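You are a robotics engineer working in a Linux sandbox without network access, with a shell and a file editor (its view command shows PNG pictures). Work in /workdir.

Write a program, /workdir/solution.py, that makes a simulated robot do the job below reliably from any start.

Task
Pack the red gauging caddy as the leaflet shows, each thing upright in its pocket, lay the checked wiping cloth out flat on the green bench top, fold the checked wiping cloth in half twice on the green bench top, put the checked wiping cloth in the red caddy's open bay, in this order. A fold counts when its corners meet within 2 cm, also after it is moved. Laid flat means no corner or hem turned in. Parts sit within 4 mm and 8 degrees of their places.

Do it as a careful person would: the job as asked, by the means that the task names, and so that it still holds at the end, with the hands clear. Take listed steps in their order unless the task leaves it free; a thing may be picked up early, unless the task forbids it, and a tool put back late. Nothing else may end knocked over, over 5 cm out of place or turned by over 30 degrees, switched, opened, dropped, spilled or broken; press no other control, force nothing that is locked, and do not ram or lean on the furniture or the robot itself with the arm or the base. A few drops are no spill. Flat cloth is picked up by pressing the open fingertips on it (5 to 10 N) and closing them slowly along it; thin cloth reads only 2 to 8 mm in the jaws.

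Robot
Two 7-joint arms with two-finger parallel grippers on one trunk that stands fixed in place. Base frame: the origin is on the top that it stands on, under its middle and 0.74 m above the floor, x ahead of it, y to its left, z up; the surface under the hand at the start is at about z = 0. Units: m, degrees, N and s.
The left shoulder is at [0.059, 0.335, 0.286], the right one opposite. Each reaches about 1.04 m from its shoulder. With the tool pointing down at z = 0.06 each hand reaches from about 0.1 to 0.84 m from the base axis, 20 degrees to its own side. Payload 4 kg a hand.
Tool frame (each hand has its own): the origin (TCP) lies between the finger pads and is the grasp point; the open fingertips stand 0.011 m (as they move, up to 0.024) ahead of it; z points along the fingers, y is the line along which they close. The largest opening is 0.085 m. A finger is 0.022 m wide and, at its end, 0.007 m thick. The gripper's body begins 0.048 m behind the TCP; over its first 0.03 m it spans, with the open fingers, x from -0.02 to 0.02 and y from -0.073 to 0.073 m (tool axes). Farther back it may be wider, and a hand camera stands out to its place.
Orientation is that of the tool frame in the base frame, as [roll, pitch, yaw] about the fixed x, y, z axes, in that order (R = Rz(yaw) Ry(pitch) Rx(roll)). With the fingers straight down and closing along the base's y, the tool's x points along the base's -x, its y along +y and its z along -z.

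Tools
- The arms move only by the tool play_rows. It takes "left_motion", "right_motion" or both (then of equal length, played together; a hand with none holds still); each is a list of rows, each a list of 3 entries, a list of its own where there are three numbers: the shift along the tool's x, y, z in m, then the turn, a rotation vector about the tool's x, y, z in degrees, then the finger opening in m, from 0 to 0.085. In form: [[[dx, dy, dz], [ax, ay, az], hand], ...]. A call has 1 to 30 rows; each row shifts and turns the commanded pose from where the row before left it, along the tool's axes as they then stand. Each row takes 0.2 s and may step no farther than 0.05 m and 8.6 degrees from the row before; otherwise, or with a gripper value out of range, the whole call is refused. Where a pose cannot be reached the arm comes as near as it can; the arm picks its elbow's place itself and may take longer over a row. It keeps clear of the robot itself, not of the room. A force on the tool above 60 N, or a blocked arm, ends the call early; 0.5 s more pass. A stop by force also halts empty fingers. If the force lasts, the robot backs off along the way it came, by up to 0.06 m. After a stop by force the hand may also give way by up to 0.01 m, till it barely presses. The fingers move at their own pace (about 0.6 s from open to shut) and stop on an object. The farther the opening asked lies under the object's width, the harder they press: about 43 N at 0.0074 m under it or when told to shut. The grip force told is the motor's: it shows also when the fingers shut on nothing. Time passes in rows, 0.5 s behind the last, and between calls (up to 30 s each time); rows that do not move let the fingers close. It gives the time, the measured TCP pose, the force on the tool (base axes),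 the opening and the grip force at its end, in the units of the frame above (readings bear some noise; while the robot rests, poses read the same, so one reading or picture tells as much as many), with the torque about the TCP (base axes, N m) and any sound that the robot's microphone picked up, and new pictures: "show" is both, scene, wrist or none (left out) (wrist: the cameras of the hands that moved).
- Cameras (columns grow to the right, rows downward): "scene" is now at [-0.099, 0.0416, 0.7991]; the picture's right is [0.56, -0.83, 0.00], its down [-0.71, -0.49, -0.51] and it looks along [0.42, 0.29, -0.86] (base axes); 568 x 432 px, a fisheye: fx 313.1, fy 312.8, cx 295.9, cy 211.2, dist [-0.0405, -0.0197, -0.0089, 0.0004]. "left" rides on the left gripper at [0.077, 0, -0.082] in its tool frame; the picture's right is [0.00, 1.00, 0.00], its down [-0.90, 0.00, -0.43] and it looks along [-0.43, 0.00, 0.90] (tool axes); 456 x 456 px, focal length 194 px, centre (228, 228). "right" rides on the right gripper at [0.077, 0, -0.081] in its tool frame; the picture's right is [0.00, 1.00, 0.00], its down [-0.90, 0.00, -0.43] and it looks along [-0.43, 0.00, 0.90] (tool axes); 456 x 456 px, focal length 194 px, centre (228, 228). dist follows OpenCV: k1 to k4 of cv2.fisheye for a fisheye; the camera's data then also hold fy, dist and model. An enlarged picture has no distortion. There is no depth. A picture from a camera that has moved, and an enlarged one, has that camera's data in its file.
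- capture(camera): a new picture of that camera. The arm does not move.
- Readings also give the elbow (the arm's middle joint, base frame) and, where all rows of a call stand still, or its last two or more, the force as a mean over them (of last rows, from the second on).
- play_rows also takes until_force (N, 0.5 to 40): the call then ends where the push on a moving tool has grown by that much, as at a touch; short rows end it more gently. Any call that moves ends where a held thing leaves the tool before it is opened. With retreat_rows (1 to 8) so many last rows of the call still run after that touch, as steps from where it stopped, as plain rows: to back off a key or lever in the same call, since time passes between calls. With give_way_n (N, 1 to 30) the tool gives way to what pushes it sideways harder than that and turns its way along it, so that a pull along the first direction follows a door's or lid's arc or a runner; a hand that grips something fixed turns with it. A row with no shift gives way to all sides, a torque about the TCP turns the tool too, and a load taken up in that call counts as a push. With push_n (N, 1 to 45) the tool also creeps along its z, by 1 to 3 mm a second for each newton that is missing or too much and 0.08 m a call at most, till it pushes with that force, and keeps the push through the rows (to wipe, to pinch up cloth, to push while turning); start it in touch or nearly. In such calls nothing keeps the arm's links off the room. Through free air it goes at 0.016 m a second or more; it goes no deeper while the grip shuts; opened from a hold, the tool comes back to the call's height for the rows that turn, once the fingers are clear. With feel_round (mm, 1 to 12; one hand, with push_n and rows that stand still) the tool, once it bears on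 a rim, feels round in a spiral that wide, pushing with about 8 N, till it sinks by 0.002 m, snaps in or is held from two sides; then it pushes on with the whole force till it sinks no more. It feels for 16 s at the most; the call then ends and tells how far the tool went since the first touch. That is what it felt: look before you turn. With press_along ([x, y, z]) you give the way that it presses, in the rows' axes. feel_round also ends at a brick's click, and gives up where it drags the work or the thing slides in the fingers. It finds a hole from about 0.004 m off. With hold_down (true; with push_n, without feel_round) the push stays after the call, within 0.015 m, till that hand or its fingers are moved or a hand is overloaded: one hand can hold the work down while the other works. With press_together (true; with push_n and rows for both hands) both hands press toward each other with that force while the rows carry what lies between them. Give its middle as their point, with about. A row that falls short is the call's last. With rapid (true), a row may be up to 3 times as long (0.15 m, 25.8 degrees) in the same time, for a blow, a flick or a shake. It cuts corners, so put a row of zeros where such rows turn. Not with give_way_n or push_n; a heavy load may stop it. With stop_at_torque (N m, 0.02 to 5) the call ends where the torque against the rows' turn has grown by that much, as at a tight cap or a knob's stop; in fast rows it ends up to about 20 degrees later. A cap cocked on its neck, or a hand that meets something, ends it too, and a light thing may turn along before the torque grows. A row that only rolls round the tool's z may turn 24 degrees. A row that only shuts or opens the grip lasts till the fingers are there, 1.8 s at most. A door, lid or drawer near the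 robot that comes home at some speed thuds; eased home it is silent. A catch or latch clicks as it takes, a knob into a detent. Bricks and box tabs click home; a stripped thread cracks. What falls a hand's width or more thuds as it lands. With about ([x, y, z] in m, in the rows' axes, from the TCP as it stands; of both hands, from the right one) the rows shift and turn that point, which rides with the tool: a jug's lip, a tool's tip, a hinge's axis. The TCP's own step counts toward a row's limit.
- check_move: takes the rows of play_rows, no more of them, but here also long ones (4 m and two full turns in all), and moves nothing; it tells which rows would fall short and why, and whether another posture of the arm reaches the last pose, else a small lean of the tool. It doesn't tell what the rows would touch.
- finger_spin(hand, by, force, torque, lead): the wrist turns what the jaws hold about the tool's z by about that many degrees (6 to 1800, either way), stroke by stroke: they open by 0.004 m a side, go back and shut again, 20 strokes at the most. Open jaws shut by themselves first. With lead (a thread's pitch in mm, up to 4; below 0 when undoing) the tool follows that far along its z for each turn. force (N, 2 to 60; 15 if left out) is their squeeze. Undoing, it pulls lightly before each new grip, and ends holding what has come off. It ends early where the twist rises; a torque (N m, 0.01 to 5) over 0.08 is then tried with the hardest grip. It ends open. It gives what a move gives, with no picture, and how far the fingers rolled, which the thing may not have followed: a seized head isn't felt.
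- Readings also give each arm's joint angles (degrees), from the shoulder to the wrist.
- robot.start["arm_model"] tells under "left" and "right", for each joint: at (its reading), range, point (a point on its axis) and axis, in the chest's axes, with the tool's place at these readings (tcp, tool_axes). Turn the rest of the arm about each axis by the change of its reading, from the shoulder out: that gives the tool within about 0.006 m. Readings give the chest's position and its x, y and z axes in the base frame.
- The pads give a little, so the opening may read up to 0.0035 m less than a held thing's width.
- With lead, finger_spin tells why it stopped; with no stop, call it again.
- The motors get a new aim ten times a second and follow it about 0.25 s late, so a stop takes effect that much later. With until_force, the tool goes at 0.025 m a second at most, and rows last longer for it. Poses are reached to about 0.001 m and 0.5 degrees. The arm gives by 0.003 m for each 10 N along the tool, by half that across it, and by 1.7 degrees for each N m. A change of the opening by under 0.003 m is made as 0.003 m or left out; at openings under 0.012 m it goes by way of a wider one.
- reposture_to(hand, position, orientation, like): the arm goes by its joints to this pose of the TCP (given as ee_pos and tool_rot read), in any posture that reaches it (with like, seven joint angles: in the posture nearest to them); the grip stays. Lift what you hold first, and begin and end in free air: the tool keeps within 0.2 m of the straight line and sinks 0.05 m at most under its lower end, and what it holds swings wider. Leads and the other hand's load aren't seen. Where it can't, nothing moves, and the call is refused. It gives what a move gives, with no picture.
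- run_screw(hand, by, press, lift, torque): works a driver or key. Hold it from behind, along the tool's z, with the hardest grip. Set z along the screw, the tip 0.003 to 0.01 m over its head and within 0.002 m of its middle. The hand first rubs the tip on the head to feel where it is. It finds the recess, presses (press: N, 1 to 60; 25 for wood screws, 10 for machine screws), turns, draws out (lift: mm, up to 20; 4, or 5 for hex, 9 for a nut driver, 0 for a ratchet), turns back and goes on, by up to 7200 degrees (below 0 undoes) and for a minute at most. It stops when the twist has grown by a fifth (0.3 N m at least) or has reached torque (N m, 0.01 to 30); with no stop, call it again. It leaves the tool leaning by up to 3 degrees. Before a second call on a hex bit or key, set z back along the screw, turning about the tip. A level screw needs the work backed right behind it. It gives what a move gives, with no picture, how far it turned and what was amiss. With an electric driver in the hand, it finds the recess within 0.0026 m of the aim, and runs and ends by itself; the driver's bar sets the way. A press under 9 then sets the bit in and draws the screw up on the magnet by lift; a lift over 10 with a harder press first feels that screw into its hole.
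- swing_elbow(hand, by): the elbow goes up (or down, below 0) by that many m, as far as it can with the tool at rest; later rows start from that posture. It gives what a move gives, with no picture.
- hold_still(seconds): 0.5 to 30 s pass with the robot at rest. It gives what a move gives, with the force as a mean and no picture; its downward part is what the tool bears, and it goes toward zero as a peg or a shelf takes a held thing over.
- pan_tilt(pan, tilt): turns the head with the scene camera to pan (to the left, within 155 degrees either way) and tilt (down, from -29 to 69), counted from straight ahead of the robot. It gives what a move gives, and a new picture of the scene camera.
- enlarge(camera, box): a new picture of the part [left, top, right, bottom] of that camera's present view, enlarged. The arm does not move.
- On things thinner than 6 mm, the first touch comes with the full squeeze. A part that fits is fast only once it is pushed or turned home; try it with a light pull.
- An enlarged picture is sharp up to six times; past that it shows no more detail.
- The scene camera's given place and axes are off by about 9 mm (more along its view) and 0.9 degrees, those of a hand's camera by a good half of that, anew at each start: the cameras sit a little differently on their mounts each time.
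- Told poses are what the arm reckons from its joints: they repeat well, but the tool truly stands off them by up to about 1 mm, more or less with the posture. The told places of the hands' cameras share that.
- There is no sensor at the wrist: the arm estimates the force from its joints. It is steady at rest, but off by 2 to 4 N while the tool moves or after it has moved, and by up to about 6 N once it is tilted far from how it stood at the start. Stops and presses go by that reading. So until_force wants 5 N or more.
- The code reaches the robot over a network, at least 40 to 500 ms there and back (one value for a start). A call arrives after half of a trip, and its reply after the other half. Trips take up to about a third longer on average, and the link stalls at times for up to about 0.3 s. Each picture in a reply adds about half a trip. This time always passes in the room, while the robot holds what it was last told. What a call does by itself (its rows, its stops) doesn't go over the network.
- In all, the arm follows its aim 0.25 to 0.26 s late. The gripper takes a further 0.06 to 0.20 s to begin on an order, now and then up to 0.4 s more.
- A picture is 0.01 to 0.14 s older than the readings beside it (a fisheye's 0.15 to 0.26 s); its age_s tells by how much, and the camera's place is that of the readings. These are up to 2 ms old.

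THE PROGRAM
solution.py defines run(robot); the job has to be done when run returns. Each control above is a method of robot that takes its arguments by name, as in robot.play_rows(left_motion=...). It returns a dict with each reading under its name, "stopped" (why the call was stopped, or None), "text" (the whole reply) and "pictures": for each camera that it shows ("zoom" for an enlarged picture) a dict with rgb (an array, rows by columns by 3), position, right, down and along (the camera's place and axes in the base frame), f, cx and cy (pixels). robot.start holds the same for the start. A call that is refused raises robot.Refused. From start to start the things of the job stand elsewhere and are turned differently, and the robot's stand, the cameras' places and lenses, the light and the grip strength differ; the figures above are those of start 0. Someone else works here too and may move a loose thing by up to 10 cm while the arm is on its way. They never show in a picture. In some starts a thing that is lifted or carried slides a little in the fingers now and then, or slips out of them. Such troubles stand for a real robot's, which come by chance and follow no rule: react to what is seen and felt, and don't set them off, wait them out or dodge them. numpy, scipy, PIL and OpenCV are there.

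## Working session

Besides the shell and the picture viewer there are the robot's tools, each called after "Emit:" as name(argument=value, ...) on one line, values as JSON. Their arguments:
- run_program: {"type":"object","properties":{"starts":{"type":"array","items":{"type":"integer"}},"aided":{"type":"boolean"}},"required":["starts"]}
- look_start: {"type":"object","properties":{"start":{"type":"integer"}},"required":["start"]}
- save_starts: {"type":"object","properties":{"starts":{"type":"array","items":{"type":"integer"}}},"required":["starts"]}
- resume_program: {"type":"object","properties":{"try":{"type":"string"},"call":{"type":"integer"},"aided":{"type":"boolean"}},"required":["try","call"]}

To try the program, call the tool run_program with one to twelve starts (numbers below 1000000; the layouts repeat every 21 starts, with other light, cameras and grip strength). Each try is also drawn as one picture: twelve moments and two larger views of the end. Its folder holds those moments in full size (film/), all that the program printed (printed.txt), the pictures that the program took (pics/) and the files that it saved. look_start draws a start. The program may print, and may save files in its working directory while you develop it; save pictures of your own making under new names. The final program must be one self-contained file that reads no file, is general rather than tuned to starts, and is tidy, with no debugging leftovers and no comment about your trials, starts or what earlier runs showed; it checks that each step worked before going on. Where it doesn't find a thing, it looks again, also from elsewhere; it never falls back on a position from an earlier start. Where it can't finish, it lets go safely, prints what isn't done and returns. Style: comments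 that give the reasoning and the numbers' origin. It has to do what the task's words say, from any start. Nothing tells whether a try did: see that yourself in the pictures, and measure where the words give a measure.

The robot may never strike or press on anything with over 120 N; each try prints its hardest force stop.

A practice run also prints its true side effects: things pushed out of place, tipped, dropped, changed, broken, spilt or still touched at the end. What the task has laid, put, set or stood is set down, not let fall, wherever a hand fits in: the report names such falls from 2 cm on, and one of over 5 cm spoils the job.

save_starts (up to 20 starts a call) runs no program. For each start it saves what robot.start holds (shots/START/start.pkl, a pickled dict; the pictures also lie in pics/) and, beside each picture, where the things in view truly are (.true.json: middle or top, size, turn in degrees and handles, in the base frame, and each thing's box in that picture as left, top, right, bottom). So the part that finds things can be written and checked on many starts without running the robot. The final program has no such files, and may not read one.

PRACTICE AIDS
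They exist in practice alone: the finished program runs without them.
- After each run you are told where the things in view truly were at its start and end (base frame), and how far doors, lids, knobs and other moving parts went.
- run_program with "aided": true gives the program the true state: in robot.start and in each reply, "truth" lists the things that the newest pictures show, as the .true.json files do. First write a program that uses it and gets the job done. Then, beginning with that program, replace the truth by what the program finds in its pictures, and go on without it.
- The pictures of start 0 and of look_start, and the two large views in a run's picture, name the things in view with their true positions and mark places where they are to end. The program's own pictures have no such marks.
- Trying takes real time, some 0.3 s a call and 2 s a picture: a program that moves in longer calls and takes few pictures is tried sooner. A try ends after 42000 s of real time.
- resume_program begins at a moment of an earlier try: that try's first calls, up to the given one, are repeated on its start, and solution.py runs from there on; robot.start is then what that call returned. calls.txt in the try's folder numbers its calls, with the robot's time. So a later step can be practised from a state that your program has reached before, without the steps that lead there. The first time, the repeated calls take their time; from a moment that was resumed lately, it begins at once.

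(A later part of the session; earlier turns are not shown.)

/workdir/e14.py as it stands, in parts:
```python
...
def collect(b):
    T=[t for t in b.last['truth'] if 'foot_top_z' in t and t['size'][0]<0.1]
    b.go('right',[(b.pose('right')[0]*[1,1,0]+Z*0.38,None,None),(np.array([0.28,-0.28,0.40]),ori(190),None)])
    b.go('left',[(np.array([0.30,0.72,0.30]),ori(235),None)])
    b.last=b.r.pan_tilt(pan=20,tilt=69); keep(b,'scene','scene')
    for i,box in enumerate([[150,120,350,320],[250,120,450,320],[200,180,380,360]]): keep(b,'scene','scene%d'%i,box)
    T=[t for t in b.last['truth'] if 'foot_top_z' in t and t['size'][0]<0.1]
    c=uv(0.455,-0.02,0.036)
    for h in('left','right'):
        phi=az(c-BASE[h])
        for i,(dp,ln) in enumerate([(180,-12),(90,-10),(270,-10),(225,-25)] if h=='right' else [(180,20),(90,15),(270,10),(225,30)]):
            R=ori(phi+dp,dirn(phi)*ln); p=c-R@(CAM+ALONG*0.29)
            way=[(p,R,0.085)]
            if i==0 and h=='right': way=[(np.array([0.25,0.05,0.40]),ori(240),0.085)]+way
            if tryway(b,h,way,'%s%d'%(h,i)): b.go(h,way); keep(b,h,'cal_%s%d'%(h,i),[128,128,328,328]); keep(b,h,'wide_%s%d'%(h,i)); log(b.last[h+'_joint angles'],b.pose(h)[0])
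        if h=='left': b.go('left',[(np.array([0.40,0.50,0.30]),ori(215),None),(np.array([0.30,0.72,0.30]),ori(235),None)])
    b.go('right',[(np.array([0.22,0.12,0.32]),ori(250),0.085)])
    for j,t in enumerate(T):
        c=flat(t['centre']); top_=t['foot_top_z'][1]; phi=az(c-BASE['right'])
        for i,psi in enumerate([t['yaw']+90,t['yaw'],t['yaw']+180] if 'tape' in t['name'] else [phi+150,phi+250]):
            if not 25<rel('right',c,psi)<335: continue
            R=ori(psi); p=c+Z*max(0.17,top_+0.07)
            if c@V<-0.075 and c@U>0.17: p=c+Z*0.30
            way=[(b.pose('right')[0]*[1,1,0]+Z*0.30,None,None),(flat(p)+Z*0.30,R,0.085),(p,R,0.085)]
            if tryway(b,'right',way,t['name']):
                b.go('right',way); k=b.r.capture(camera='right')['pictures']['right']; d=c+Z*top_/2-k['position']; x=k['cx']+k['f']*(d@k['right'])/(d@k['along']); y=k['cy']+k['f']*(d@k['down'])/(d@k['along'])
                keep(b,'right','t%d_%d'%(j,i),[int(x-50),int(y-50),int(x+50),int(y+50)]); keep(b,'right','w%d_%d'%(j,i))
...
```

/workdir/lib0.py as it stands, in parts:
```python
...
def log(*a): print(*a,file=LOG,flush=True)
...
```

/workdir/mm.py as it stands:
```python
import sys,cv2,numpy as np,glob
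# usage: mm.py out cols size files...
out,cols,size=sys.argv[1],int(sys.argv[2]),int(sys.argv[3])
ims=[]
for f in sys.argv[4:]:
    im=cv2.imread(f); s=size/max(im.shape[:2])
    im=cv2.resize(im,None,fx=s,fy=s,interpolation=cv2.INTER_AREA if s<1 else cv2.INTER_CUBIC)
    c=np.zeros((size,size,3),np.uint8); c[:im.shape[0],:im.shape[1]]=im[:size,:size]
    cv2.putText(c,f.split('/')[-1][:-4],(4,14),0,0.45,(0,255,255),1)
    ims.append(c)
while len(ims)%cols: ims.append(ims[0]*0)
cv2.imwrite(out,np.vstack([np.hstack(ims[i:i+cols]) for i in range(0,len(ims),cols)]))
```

View /tmp/a.png

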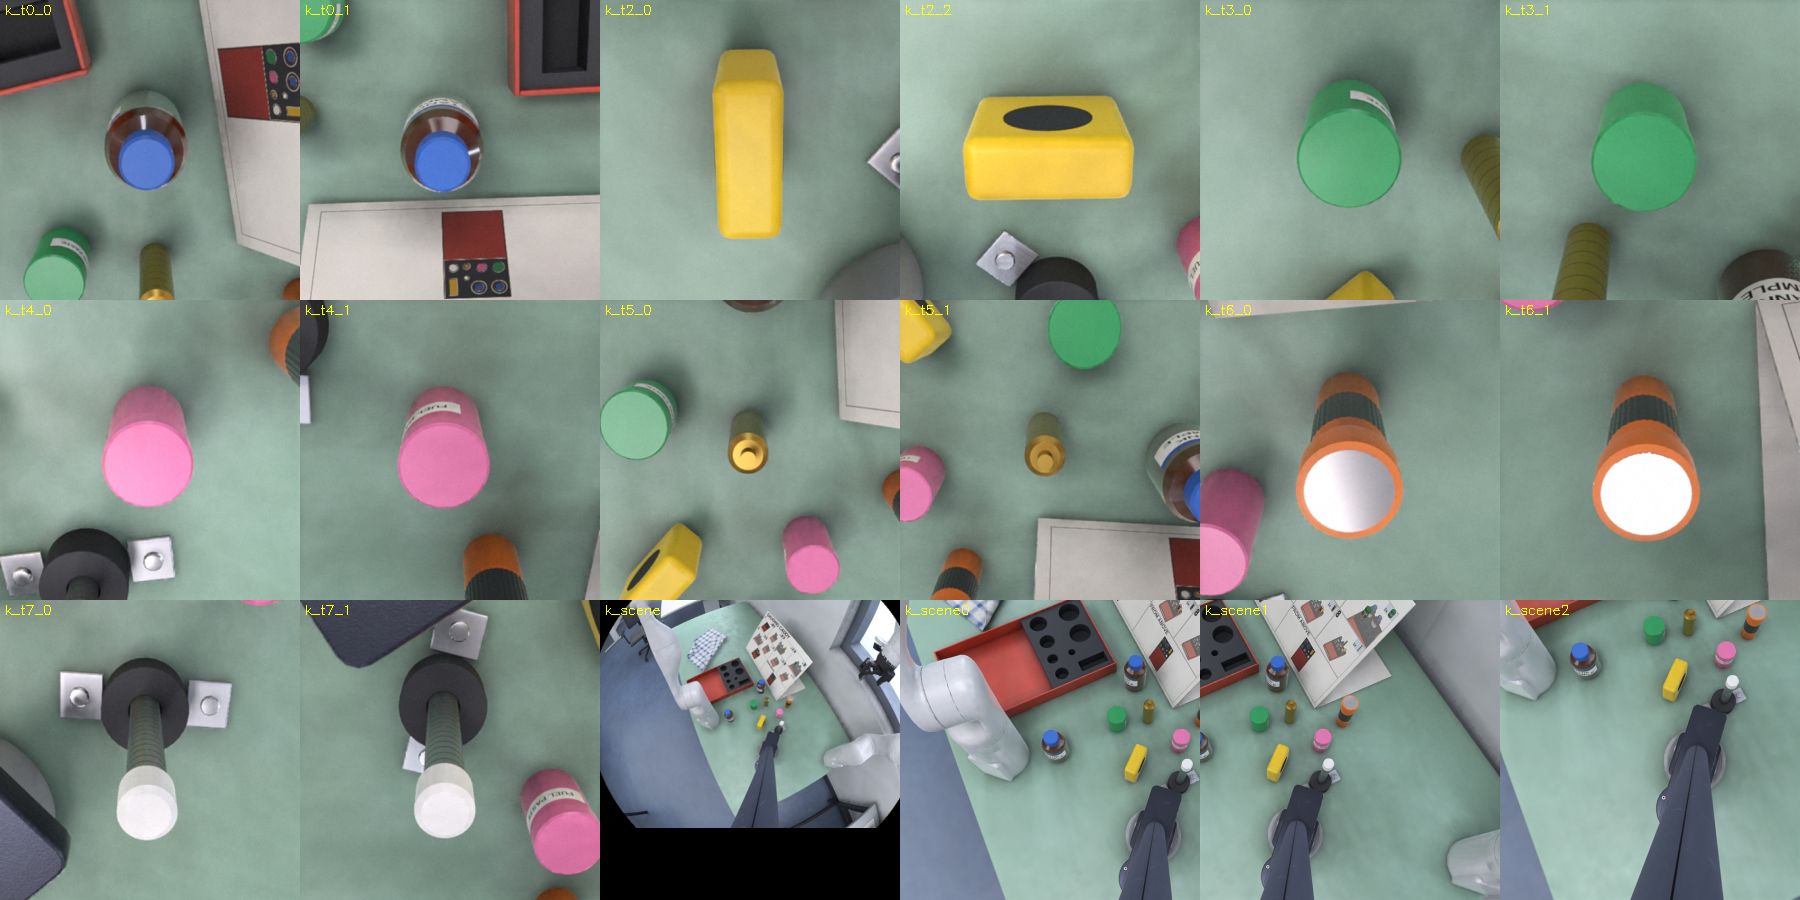

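View /tmp/b.png

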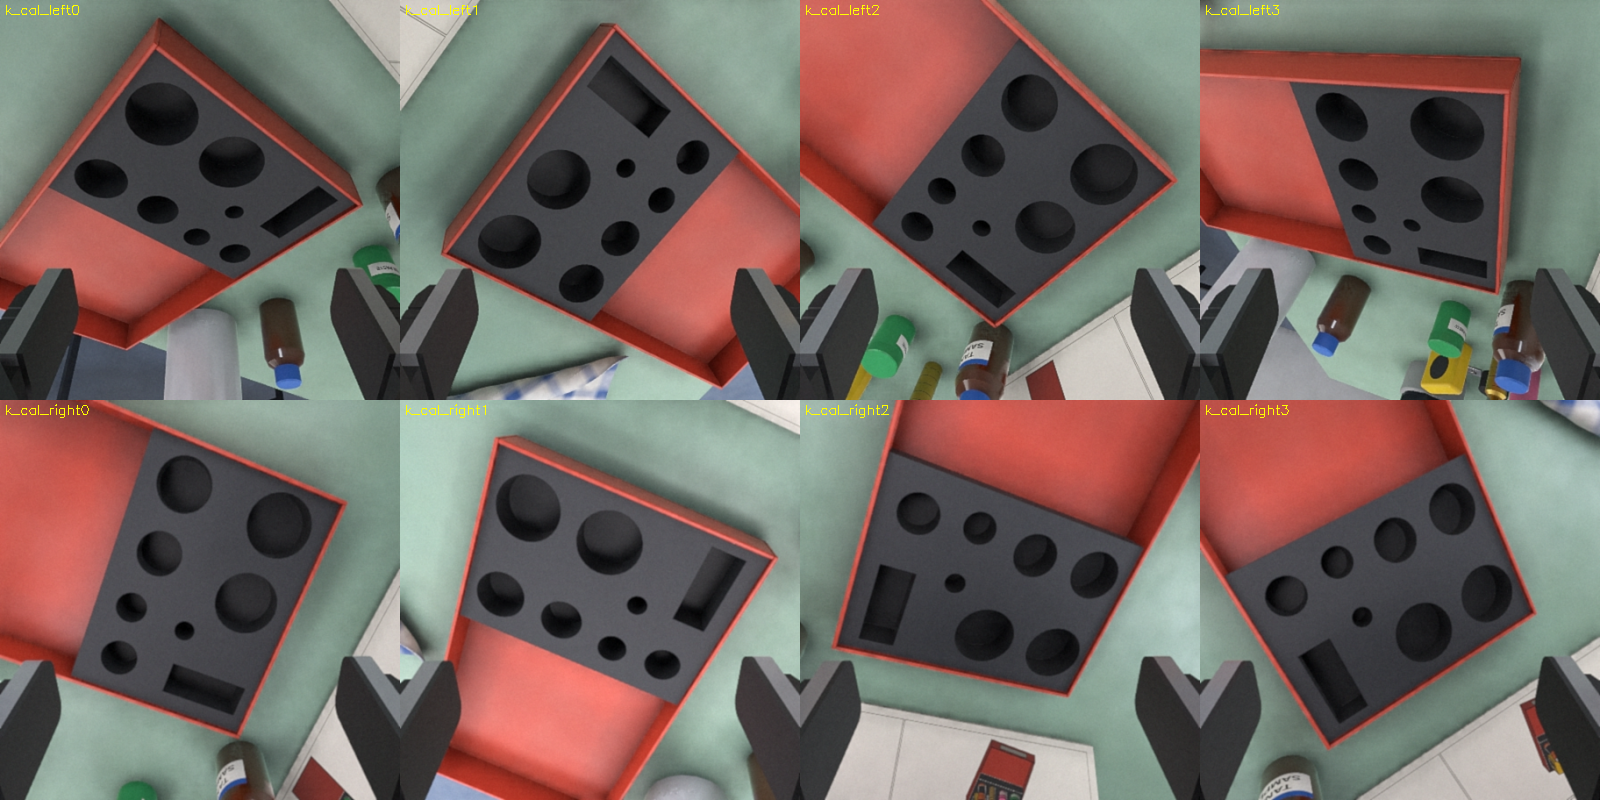

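```bash
cd /workdir; cat > meas.py <<'E'
import json,cv2,numpy as np
from scipy.spatial.transform import Rotation as Rot
from scipy.ndimage import map_coordinates,gaussian_filter1d
from scipy.optimize import least_squares
np.set_printoptions(precision=2,suppress=True,linewidth=200)
BM=np.array([[1,1,0],[-1,1,0],[0,0,2**.5]])/2**.5
C0=np.array([.269,.375,0])
class View:
    def __init__(s,d,dir):
        s.rgb=cv2.imread(dir+'/'+d['file'])[:,:,::-1].astype(np.float32); c=d['cam']; s.c=c; s.h=d['hand']; s.name=d['file']
        s.p=np.array(c['position']); s.A=np.array([c['right'],c['down'],c['along']]); s.truth=d['truth']
        if d['pose']: s.R=np.array(d['pose'][1]); s.tcp=np.array(d['pose'][0])
    def cam(s,m):
        return s.p+s.R@m[:3], s.A@(s.R@Rot.from_rotvec(m[3:]).as_matrix()@s.R.T).T
    def px(s,P,m):
        p,A=s.cam(m); q=(P-p)@A.T; return np.stack([s.c['cx']+s.c['f']*q[...,0]/q[...,2],s.c['cy']+s.c['f']*q[...,1]/q[...,2]],-1)
    def hit(s,xy,z,m):
        p,A=s.cam(m); d=np.stack([(xy[...,0]-s.c['cx'])/s.c['f'],(xy[...,1]-s.c['cy'])/s.c['f'],np.ones(xy.shape[:-1])],-1)@A
        return p+d*((z-p[2])/d[...,2])[...,None]
def W(ab,z): return C0+np.concatenate([ab,np.broadcast_to(z,ab.shape[:-1])[...,None]],-1)@BM
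circ=np.array([[.526,.016,.039],[.474,.017,.033],[.428,.023,.023],[.386,.020,.028],[.523,-.058,.047],[.461,-.057,.047],[.425,-.02,.015]]); circ[:,0]-=.4554; circ[:,1]-=.075; circ[:,2]/=2
lines=[(0,-1,.383-.4554-.0125,(-.15,-.105)),(0,1,.383-.4554+.0125,(-.15,-.105)),(1,-1,-.052-.075-.0305,(-.08,-.065)),(1,1,-.052-.075+.0305,(-.08,-.065)),
       (0,-1,-.097,(-.16,-.04)),(0,1,.097,(-.16,-.04)),(1,-1,-.168,(-.09,.09)),(1,1,-.024,(-.09,.09)),(0,-1,-.101,(-.16,.16)),(0,1,.101,(-.16,.16)),(1,-1,-.172,(-.09,.09))]
def load(pref,starts=(2,12,14)):
    return {n:[View(d,'runs/022_start%d'%n) for d in map(json.loads,open('runs/022_start%d/data.jsonl'%n)) if d['file'].startswith(pref)] for n in starts}
if __name__=='__main__':
  VS=load('k_cal'); v=VS[2][0]; print(v.c,(v.p-v.tcp)@v.R,v.A@v.R)
  lv=np.array([l[2] for l in lines]); zb=0.034
  M={(n,h):np.zeros(6) for n in VS for h in('left','right')}; O={(n,h):np.zeros(4) for n in VS for h in('left','right')}
  g=np.stack(np.meshgrid(np.arange(-.13,.13,.001),np.arange(-.2,.01,.001),indexing='ij'),-1)
  def model():
    P=[];N=[];I=[]
    for i,c in enumerate(circ):
        a=np.linspace(0,6.283,int(c[2]*2500),endpoint=False); n=np.c_[np.cos(a),np.sin(a)]; P.append(c[:2]+n*c[2]); N.append(n); I+=[i]*len(a)
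    for i,(ax,sg,_,(a,b)) in enumerate(lines):
        t=np.arange(a,b,.003); p=np.zeros((len(t),2)); p[:,ax]=lv[i]; p[:,1-ax]=t; n=np.zeros_like(p); n[:,ax]=sg; P.append(p); N.append(n); I+=[7+i]*len(t)
    return np.vstack(P),np.vstack(N),np.array(I)
  for it,rng in enumerate([.004,.003,.002,.0015]):
    P,N,I=model(); Zs=np.where(I>=15,.038,zb); obs=[]
    for n in VS:
      for v in VS[n]:
        m=M[n,v.h]; off=O[n,v.h][:2]; dz=O[n,v.h][3]; gray=np.log(v.rgb.mean(2)+5); red=(v.rgb[...,0]-v.rgb[...,1])/(v.rgb.mean(2)+10)
        if it==0:
            xy=v.px(W(g,zb),m).astype(np.float32); im=cv2.remap(gray,xy[...,0],xy[...,1],1); T=np.zeros(g.shape[:2],np.float32)
            for c in circ: T[np.linalg.norm(g-c[:2],axis=2)<c[2]]=-1
            r=cv2.matchTemplate(im[25:-25,20:-20],T[40:-40,35:-35],cv2.TM_CCOEFF_NORMED); j=np.unravel_index(r.argmax(),r.shape); off=(np.array(j)-15)*.001
        s=np.arange(-rng-.001,rng+.001,.0002); Q=P[:,None]+off+N[:,None]*s[None,:,None]; xy=v.px(W(Q,Zs[:,None]+dz),m)
        pg,pr=[gaussian_filter1d(map_coordinates(a,[xy[...,1]-.5,xy[...,0]-.5],order=1,cval=np.nan),1.5,axis=1,order=1) for a in(gray,red)]
        G=np.where((I<11)[:,None],pg,np.where((I>=15)[:,None],-pr,pr))[:,5:-5]; ok=np.isfinite(G).all(1); G=np.nan_to_num(G); k=G.argmax(1); ok&=(G.max(1)>.012)&(k>0)&(k<G.shape[1]-1)
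        e=xy[np.arange(len(k)),k+5]; obs.append((n,v,e[ok],I[ok]))
    keys=list(M)
    def unpack(x):
        return x[:21].reshape(7,3),x[21:32],x[32],{k:x[33+10*i:39+10*i] for i,k in enumerate(keys)},{k:x[39+10*i:43+10*i] for i,k in enumerate(keys)}
    def res(x,split=False):
        c,l,z,m,o=unpack(x); out=[]
        for n,v,e,i in obs:
            q=(v.hit(e,np.where(i>=15,.038,z)+o[n,v.h][3],m[n,v.h])-C0)@BM.T; q=q[:,:2]-o[n,v.h][:2]; a=o[n,v.h][2]; q=q+a*np.c_[q[:,1],-q[:,0]]
            ic=np.minimum(i,6); il=np.maximum(i-7,0); ax=np.array([t[0] for t in lines])[il]
            out.append(np.where(i<7,np.linalg.norm(q-c[ic,:2],axis=1)-c[ic,2],q[np.arange(len(q)),ax]-l[il])/.0004)
        if split: return out
        return np.concatenate(out+[np.concatenate([m[k]/[.004,.004,.004,.008,.008,.008],o[k]/[.001,.001,.002,.001]]) for k in keys])
    x=np.concatenate([circ.ravel(),lv,[zb]]+[np.r_[M[k],O[k]] for k in keys]); r=least_squares(res,x,loss='soft_l1',x_scale=.001,max_nfev=25)
    circ,lv,zb,M,O=unpack(r.x); print(it,'rms',[round(float(np.median(abs(a)))*.4,2) for a in res(r.x,True)])
  print(circ*[1000,1000,2000],lv*1000,zb)
  for k in keys: print(k,M[k][:3]*1000,np.degrees(M[k][3:]),O[k]*1000)
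  import pickle; pickle.dump(M,open('/tmp/M.pkl','wb'))
E
python meas.py
```

```text
{'position': [0.5372, 0.2916, 0.239], 'right': [-0.0827, -0.9965, 0.0068], 'down': [-0.6993, 0.0629, 0.7121], 'along': [-0.7101, 0.0541, -0.702], 'f': 443.4, 'cx': 228.0, 'cy': 228.0, 'age_s': 0.015} [ 0.07 -0.   -0.08] [[ 0.    1.   -0.  ]
 [-0.9  -0.   -0.43]
 [-0.43  0.    0.9 ]]
0 rms [0.77, 0.55, 0.4, 0.4, 0.36, 0.23, 0.17, 0.13, 0.53, 0.25, 0.32, 0.33, 0.66, 0.22, 0.29, 0.43, 0.53, 0.31, 0.19, 0.34, 0.25, 0.15, 0.33, 0.16]
1 rms [1.08, 0.42, 0.25, 0.41, 0.4, 0.22, 0.17, 0.23, 0.56, 0.28, 0.32, 0.46, 1.18, 0.23, 0.37, 0.52, 0.52, 0.21, 0.26, 0.42, 0.25, 0.23, 0.34, 0.21]
2 rms [0.77, 0.26, 0.27, 0.26, 0.4, 0.22, 0.19, 0.19, 0.46, 0.21, 0.32, 0.5, 1.23, 0.14, 0.26, 0.44, 0.6, 0.4, 0.45, 0.45, 0.27, 0.21, 0.32, 0.21]
3 rms [0.51, 0.28, 0.35, 0.3, 0.39, 0.2, 0.13, 0.18, 0.47, 0.17, 0.2, 0.34, 0.96, 0.17, 0.31, 0.32, 0.47, 0.41, 0.44, 0.45, 0.29, 0.19, 0.32, 0.23]
[[  32.42  -78.33   18.78]
 [   7.09  -78.35   15.88]
 [ -15.34  -75.38   10.92]
 [ -35.82  -77.3    13.38]
 [  31.35 -114.52   22.73]
 [   1.12 -114.49   22.73]
 [ -16.85  -96.86    6.93]] [ -43.04  -30.94 -126.36  -96.63  -49.33   45.91 -131.14  -62.22  -51.22   47.75 -133.35] 0.03701466965584658
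(2, 'left') [-58.98  -0.77 124.06] [ 0.5   0.2  -1.23] [-2.16 -0.05 17.61 -1.05]
(2, 'right') [-64.85  -0.34 132.66] [-0.96 -0.41  0.41] [ 1.55 -0.74 -0.38 -2.14]
(12, 'left') [-61.65  -1.09 126.76] [-0.31 -1.11 -0.85] [ 0.26 -0.51 18.67  1.76]
(12, 'right') [-60.87   0.15 133.31] [ 0.31  0.31 -1.05] [-0.31  1.06 20.42 -0.24]
(14, 'left') [-64.61  -3.46 135.56] [-0.42 -0.11 -1.61] [-1.26 -0.13  8.03 -2.05]
(14, 'right') [-61.4    0.27 128.95] [0.58 0.19 0.43] [ 1.97  0.55 -0.44 -1.35]
```

```bash
cd /workdir; python - <<'E'
s=open('meas.py').read()
s=s.replace("q[np.arange(len(q)),ax]-l[il])/.0004)","q[np.arange(len(q)),ax]-l[il])/.0004*0.22/(v.cam(m[n,v.h])[0][2]-z))")
s=s.replace("return np.concatenate(out+[","return np.concatenate(out+[(l[8:]-[-.101,.101,-.172])/.0001]+[")
s=s.replace("loss='soft_l1',","loss=lambda z:rho(z),")
s=s.replace("if __name__","def rho(z):\n    t=1+z; r=np.array([2*(t**.5-1),t**-.5,-.5*t**-1.5]); r[:,-63:]=[z[-63:],np.ones(63),np.zeros(63)]; return r\nif __name__")
open('meas.py','w').write(s)
E
python meas.py
```

```text
{'position': [0.5372, 0.2916, 0.239], 'right': [-0.0827, -0.9965, 0.0068], 'down': [-0.6993, 0.0629, 0.7121], 'along': [-0.7101, 0.0541, -0.702], 'f': 443.4, 'cx': 228.0, 'cy': 228.0, 'age_s': 0.015} [ 0.07 -0.   -0.08] [[ 0.    1.   -0.  ]
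 [-0.9  -0.   -0.43]
 [-0.43  0.    0.9 ]]
0 rms [0.49, 0.54, 0.33, 0.51, 0.22, 0.21, 0.22, 0.15, 0.5, 0.33, 0.27, 0.52, 0.21, 0.3, 0.21, 0.16, 0.45, 0.33, 0.22, 0.51, 0.19, 0.14, 0.19, 0.13]
1 rms [0.35, 0.2, 0.25, 0.38, 0.14, 0.18, 0.23, 0.16, 0.4, 0.19, 0.21, 0.39, 0.17, 0.16, 0.21, 0.18, 0.39, 0.23, 0.23, 0.35, 0.18, 0.14, 0.19, 0.15]
2 rms [0.2, 0.15, 0.25, 0.27, 0.12, 0.16, 0.24, 0.17, 0.4, 0.19, 0.2, 0.32, 0.17, 0.15, 0.21, 0.2, 0.38, 0.42, 0.27, 0.48, 0.16, 0.12, 0.2, 0.17]
3 rms [0.23, 0.17, 0.2, 0.3, 0.11, 0.16, 0.21, 0.16, 0.4, 0.19, 0.19, 0.31, 0.17, 0.17, 0.19, 0.18, 0.43, 0.42, 0.33, 0.5, 0.16, 0.13, 0.2, 0.15]
[[  69.7   -60.05   38.53]
 [  18.    -60.08   32.45]
 [ -27.81  -54.18   22.3 ]
 [ -69.66  -58.27   27.33]
 [  67.74 -133.85   46.48]
 [   6.06 -133.89   46.47]
 [ -30.83  -98.     14.25]] [ -83.86  -59.18 -160.21  -99.77  -97.34   97.21 -167.7   -27.92 -100.94  100.9  -172.02] 0.035398097100476415
(2, 'left') [  7.42  -1.67 -12.51] [ 0.29  0.08 -0.57] [-2.58 -0.41  8.7  -1.65]
(2, 'right') [-3.48  0.21 -3.04] [-0.88 -0.23  0.76] [-0.22 -1.58 -6.31 -0.23]
(12, 'left') [-0.06 -0.01 -7.36] [-0.06 -0.51 -0.31] [-0.92 -0.17  9.78 -0.73]
(12, 'right') [5.43 0.41 3.42] [-0.2   0.12  0.59] [ 0.81  1.01 -7.7  -1.08]
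(14, 'left') [-1.91 -3.88  5.02] [ 0.15 -0.34 -1.08] [-2.36 -0.5   6.96 -0.5 ]
(14, 'right') [ 2.15 -0.61 -7.71] [0.27 0.28 0.68] [ 0.98 -0.07 -6.32 -1.67]
```

```bash
cd /workdir; python - <<'E'
s=open('meas.py').read()
s=s.replace("e=xy[np.arange(len(k)),k+5];","cp=((v.p-C0)@BM.T)[:2]; ok&=(I<11)|((I>=15)&(((cp-P)*N).sum(1)<-0.005)); e=xy[np.arange(len(k)),k+5];")
s=s.replace("for n,v,e,i in obs:\n","for j,(n,v,e,i) in enumerate(obs):\n            mm=m[n,v.h]+x[93+6*j:99+6*j]\n").replace("+o[n,v.h][3],m[n,v.h])-C0","+o[n,v.h][3],mm)-C0")
s=s.replace("out+[(l[8:]","out+[x[93:]/np.tile([.0006]*3+[.0015]*3,24),(l[8:]").replace("for k in keys]); r=least","for k in keys]+[np.zeros(144)]); r=least").replace("63","207")
s=s.replace("o[k]/[.001,.001,.002,.001]","o[k]/[.002,.002,.01,.002]").replace("x_scale=.001,max_nfev=25","x_scale=.001,max_nfev=12")
s=s.replace("  import pickle","  print(r.x[93:].reshape(-1,6)*[1000,1000,1000,57,57,57])\n  import pickle")
open('meas.py','w').write(s)
E
time python meas.py
```

```text
{'position': [0.5372, 0.2916, 0.239], 'right': [-0.0827, -0.9965, 0.0068], 'down': [-0.6993, 0.0629, 0.7121], 'along': [-0.7101, 0.0541, -0.702], 'f': 443.4, 'cx': 228.0, 'cy': 228.0, 'age_s': 0.015} [ 0.07 -0.   -0.08] [[ 0.    1.   -0.  ]
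 [-0.9  -0.   -0.43]
 [-0.43  0.    0.9 ]]
0 rms [0.24, 0.18, 0.19, 0.3, 0.16, 0.17, 0.18, 0.16, 0.26, 0.17, 0.15, 0.34, 0.12, 0.11, 0.13, 0.09, 0.25, 0.26, 0.13, 0.31, 0.11, 0.13, 0.12, 0.1]
1 rms [0.2, 0.2, 0.12, 0.28, 0.13, 0.15, 0.15, 0.12, 0.27, 0.15, 0.15, 0.38, 0.11, 0.11, 0.12, 0.09, 0.24, 0.13, 0.14, 0.24, 0.1, 0.1, 0.12, 0.1]
2 rms [0.21, 0.1, 0.11, 0.26, 0.1, 0.09, 0.1, 0.08, 0.28, 0.15, 0.12, 0.29, 0.09, 0.1, 0.11, 0.11, 0.19, 0.1, 0.1, 0.21, 0.11, 0.09, 0.11, 0.08]
3 rms [0.15, 0.09, 0.18, 0.16, 0.09, 0.09, 0.09, 0.09, 0.31, 0.13, 0.11, 0.23, 0.09, 0.1, 0.1, 0.09, 0.22, 0.1, 0.14, 0.23, 0.1, 0.09, 0.1, 0.08]
[[  69.71  -59.85   38.62]
 [  17.82  -59.9    32.55]
 [ -28.11  -53.91   22.32]
 [ -69.92  -58.     27.39]
 [  67.87 -133.73   46.72]
 [   6.05 -133.77   46.66]
 [ -30.99  -97.8    14.31]] [ -84.11  -59.33 -160.15  -99.51 -111.94   90.92 -148.9    -3.03 -100.96  100.95 -172.02] 0.03506233668276288
(2, 'left') [  7.12   1.18 -14.3 ] [0.48 0.07 0.37] [-1.11 -0.76 -5.76  0.13]
(2, 'right') [-3.5  -1.69 -4.58] [-0.89 -0.13 -0.19] [-1.15 -1.7   8.01  0.97]
(12, 'left') [ -0.47  -0.59 -13.09] [-0.2  -0.49 -0.21] [ 0.25 -1.66  9.91  4.71]
(12, 'right') [ 5.74 -1.73  0.06] [-0.24  0.13 -0.4 ] [-0.84  0.41  6.94  1.85]
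(14, 'left') [-3.54 -3.35 -1.53] [ 0.11 -0.1  -0.65] [-0.22 -1.85 10.63  5.76]
(14, 'right') [ 2.23 -2.58 -9.77] [ 0.18  0.33 -0.14] [-0.1  -0.46  5.81 -0.01]
[[ 0.07 -0.39  0.43 -0.09 -0.02 -0.11]
 [ 0.48 -0.07 -0.03 -0.11  0.    0.01]
 [ 0.55  0.9  -0.72  0.27 -0.06  0.14]
 [-0.79 -0.32  0.63 -0.05  0.08 -0.03]
 [ 0.13 -0.28 -0.14 -0.04  0.05 -0.01]
 [-0.11  0.14 -0.06  0.15 -0.02  0.02]
 [-0.25 -0.09  0.24 -0.1  -0.09 -0.02]
 [ 0.12  0.17  0.15 -0.04  0.05  0.  ]
 [ 0.76 -0.01  0.94 -0.   -0.2  -0.06]
 [-0.12  0.24  0.09  0.06  0.1   0.06]
 [ 0.06  0.14 -0.52 -0.11  0.04 -0.01]
 [-0.48 -0.31  0.02  0.04  0.04 -0.  ]
 [ 0.23 -0.25 -0.21 -0.07  0.02  0.01]
 [-0.05  0.27  0.06  0.1   0.02  0.07]
 [-0.35 -0.36  0.2  -0.03 -0.06 -0.03]
 [ 0.27  0.28  0.24  0.    0.03 -0.05]
 [ 0.78 -0.37  1.37 -0.08 -0.27 -0.04]
 [ 0.12  0.25  0.03  0.02  0.07  0.08]
 [ 0.05  0.67 -0.87 -0.02  0.13 -0.03]
 [-0.8  -0.53  0.26  0.08  0.06 -0.04]
 [ 0.01 -0.25 -0.35 -0.06  0.04 -0.04]
 [ 0.03  0.09  0.04  0.1  -0.01  0.04]
 [-0.01 -0.15 -0.07 -0.02 -0.04 -0.01]
 [-0.01  0.24  0.44 -0.01  0.02  0.  ]]
real	0m32.522s
user	0m40.817s
sys	0m0.725s
```

```bash
cd /workdir
cat > prof.py <<'E'
from meas import *
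import pickle
M=pickle.load(open('/tmp/M.pkl','rb')); out=[]
# side-on rectification: vertical plane through the thing's axis, facing the camera
for n in(2,14):
  for v in load('k_cal',(n,))[n]+load('k_scene',(n,))[n][1:]:
    if v.h=='scene': continue
    m=M[n,v.h]; p,A=v.cam(m)
    for t in v.truth:
        if 'foot_top_z' not in t or t['size'][0]>.1: continue
        c=np.array(t['centre'])*[1,1,0]; d=c-p; el=np.degrees(np.arctan2(-d[2],np.hypot(*d[:2])))
        if el>42: continue
        e=np.cross(d,[0,0,1]); e/=np.linalg.norm(e); g=c+e*np.arange(-.04,.04,.00033)[None,:,None]+np.array([0,0,1])*np.arange(.12,-.02,-.00033)[:,None,None]
        xy=v.px(g,m).astype(np.float32)
        if xy[60:].min()<0 or xy[60:].max()>456: continue
        im=cv2.remap(v.rgb,xy[...,0],xy[...,1],2).clip(0,255).astype(np.uint8)
        for z in range(0,120,10): cv2.line(im,(0,int((120-z)*3.03)),(20,int((120-z)*3.03)),(0,0,0),1)
        cv2.putText(im,'%.0f'%el,(30,20),0,.6,(0,0,0),1); out.append(im)
print(len(out))
if out: cv2.imwrite('/tmp/a.png',np.hstack(out[:7])[:,:,::-1])
E
python prof.py; python mm.py /tmp/b.png 4 450 runs/022_start12/k_w{0_0,2_0,3_1,5_0}.png runs/022_start14/k_{t0_0,t5_0,t6_0,t3_1}.png; python - <<'E'
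import json
for d in map(json.loads,open('/workdir/runs/022_start2/data.jsonl')):
    if d['file'] in('k_scene.png','k_scene0.png','k_w0_0.png','k_t0_0.png','k_t2_0.png','k_w2_0.png'): print(d['file'],d['cam'])
E
```

```text
6
k_scene.png {'position': [-0.103, 0.0208, 0.7881], 'right': [0.3426, -0.9395, 0.0], 'down': [-0.8754, -0.3192, -0.363], 'along': [0.341, 0.1244, -0.9318], 'f': 313.1, 'cx': 295.9, 'cy': 211.2, 'fy': 312.8, 'dist': [-0.0405, -0.0197, -0.0089, 0.0004], 'model': 'fisheye', 'age_s': 0.205}
k_scene0.png {'position': [-0.103, 0.0208, 0.7881], 'right': [0.3426, -0.9395, 0.0], 'down': [-0.8754, -0.3192, -0.363], 'along': [0.341, 0.1244, -0.9318], 'f': 775.2, 'cx': 421.5, 'cy': 256.5, 'age_s': 0.205}
k_t0_0.png {'position': [0.3706, 0.1762, 0.3816], 'right': [0.5318, -0.8469, 0.008], 'down': [-0.7654, -0.4765, 0.4327], 'along': [-0.3626, -0.2362, -0.9016], 'f': 886.7, 'cx': 237.1, 'cy': 428.6, 'age_s': 0.021}
k_w0_0.png {'position': [0.3705, 0.1762, 0.3816], 'right': [0.532, -0.8467, 0.008], 'down': [-0.7653, -0.4768, 0.4325], 'along': [-0.3624, -0.2362, -0.9017], 'f': 194.5, 'cx': 228.0, 'cy': 228.0, 'age_s': 0.045}
k_t2_0.png {'position': [0.1973, 0.0656, 0.2522], 'right': [-0.0864, -0.9963, 0.003], 'down': [-0.8994, 0.0793, 0.4299], 'along': [-0.4284, 0.0345, -0.9029], 'f': 886.7, 'cx': 237.1, 'cy': 328.3, 'age_s': 0.045}
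k_w2_0.png {'position': [0.1973, 0.0656, 0.2523], 'right': [-0.0861, -0.9963, 0.0027], 'down': [-0.8994, 0.079, 0.4299], 'along': [-0.4284, 0.0347, -0.9029], 'f': 194.5, 'cx': 228.0, 'cy': 228.0, 'age_s': 0.032}
```

View /tmp/b.png

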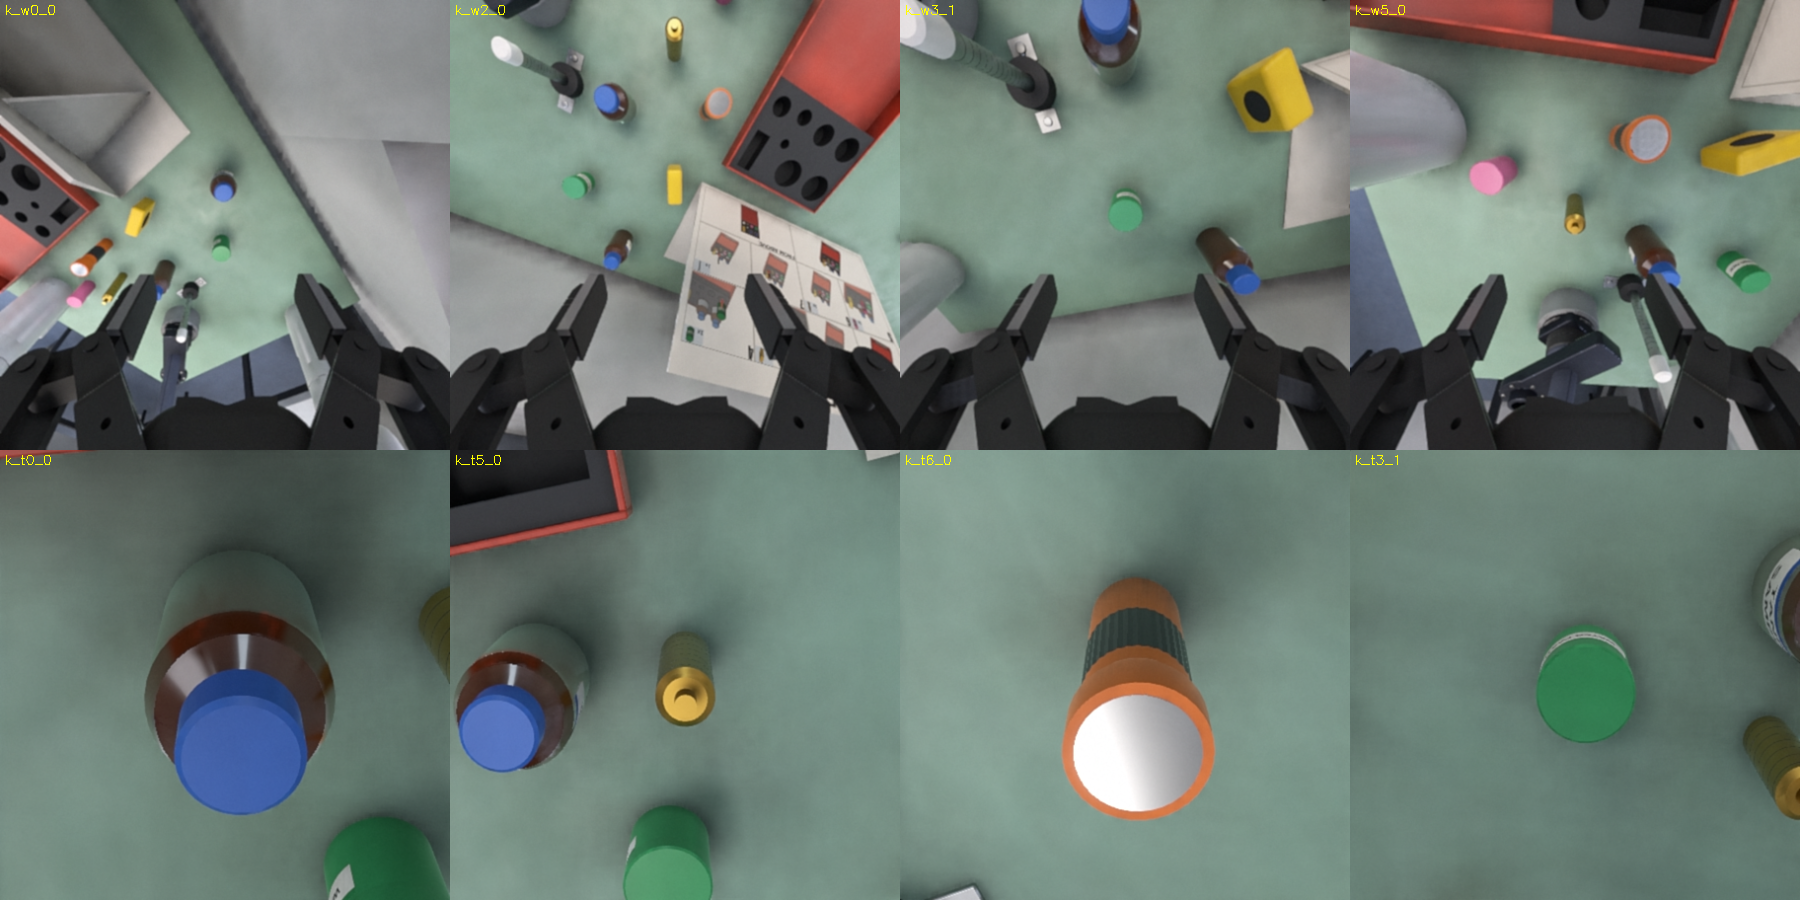

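View /tmp/a.png

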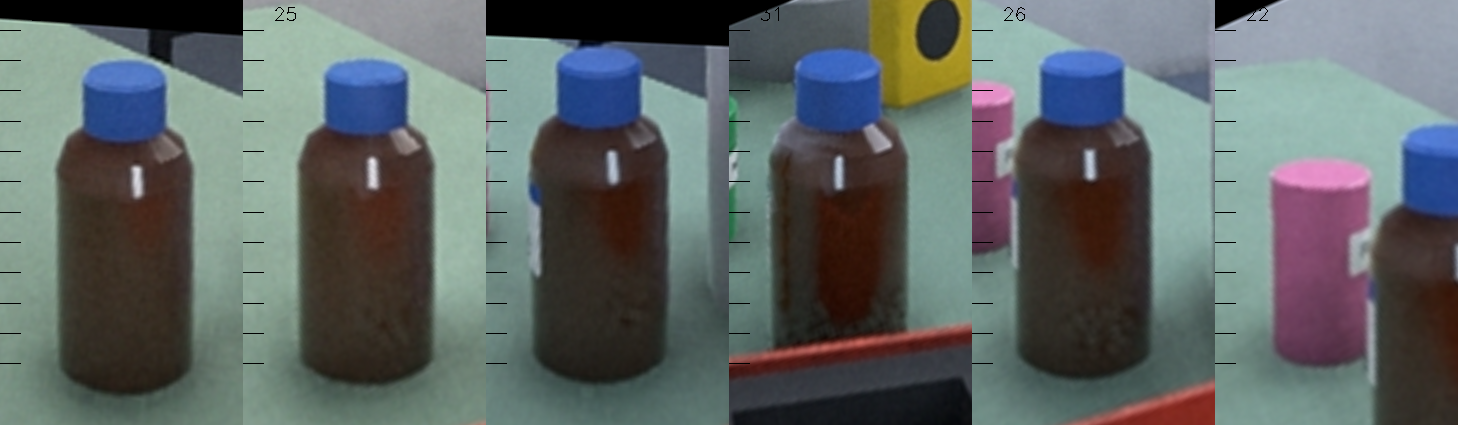

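```bash
cd /workdir; cat > col.py <<'E'
import pickle,json,glob,cv2,numpy as np
np.set_printoptions(precision=0,suppress=True,linewidth=200)
def px(c,P):
    q=np.array([c['right'],c['down'],c['along']])@(P-c['position']); r=np.hypot(*q[:2]); t=np.arctan2(r,q[2]); k=c['dist']
    d=t*(1+k[0]*t**2+k[1]*t**4+k[2]*t**6+k[3]*t**8); return np.array([c['cx']+c['f']*d*q[0]/r,c['cy']+c['fy']*d*q[1]/r])
tiles=[]
for d in sorted(glob.glob('shots/*'))[:27]:
    S=pickle.load(open(d+'/start.pkl','rb')); c=S['pictures']['scene']; x,y=px(c,np.array([.25,.17,0])).astype(int)
    tiles.append(cv2.resize(cv2.copyMakeBorder(c['rgb'],100,100,100,100,0)[y-10:y+190,x:x+200],(300,300),interpolation=cv2.INTER_CUBIC))
cv2.imwrite('/tmp/b.png',np.vstack([np.hstack(tiles[i:i+6]) for i in range(0,24,6)])[:,:,::-1])
E
python col.py
```

```text
(no output)
```

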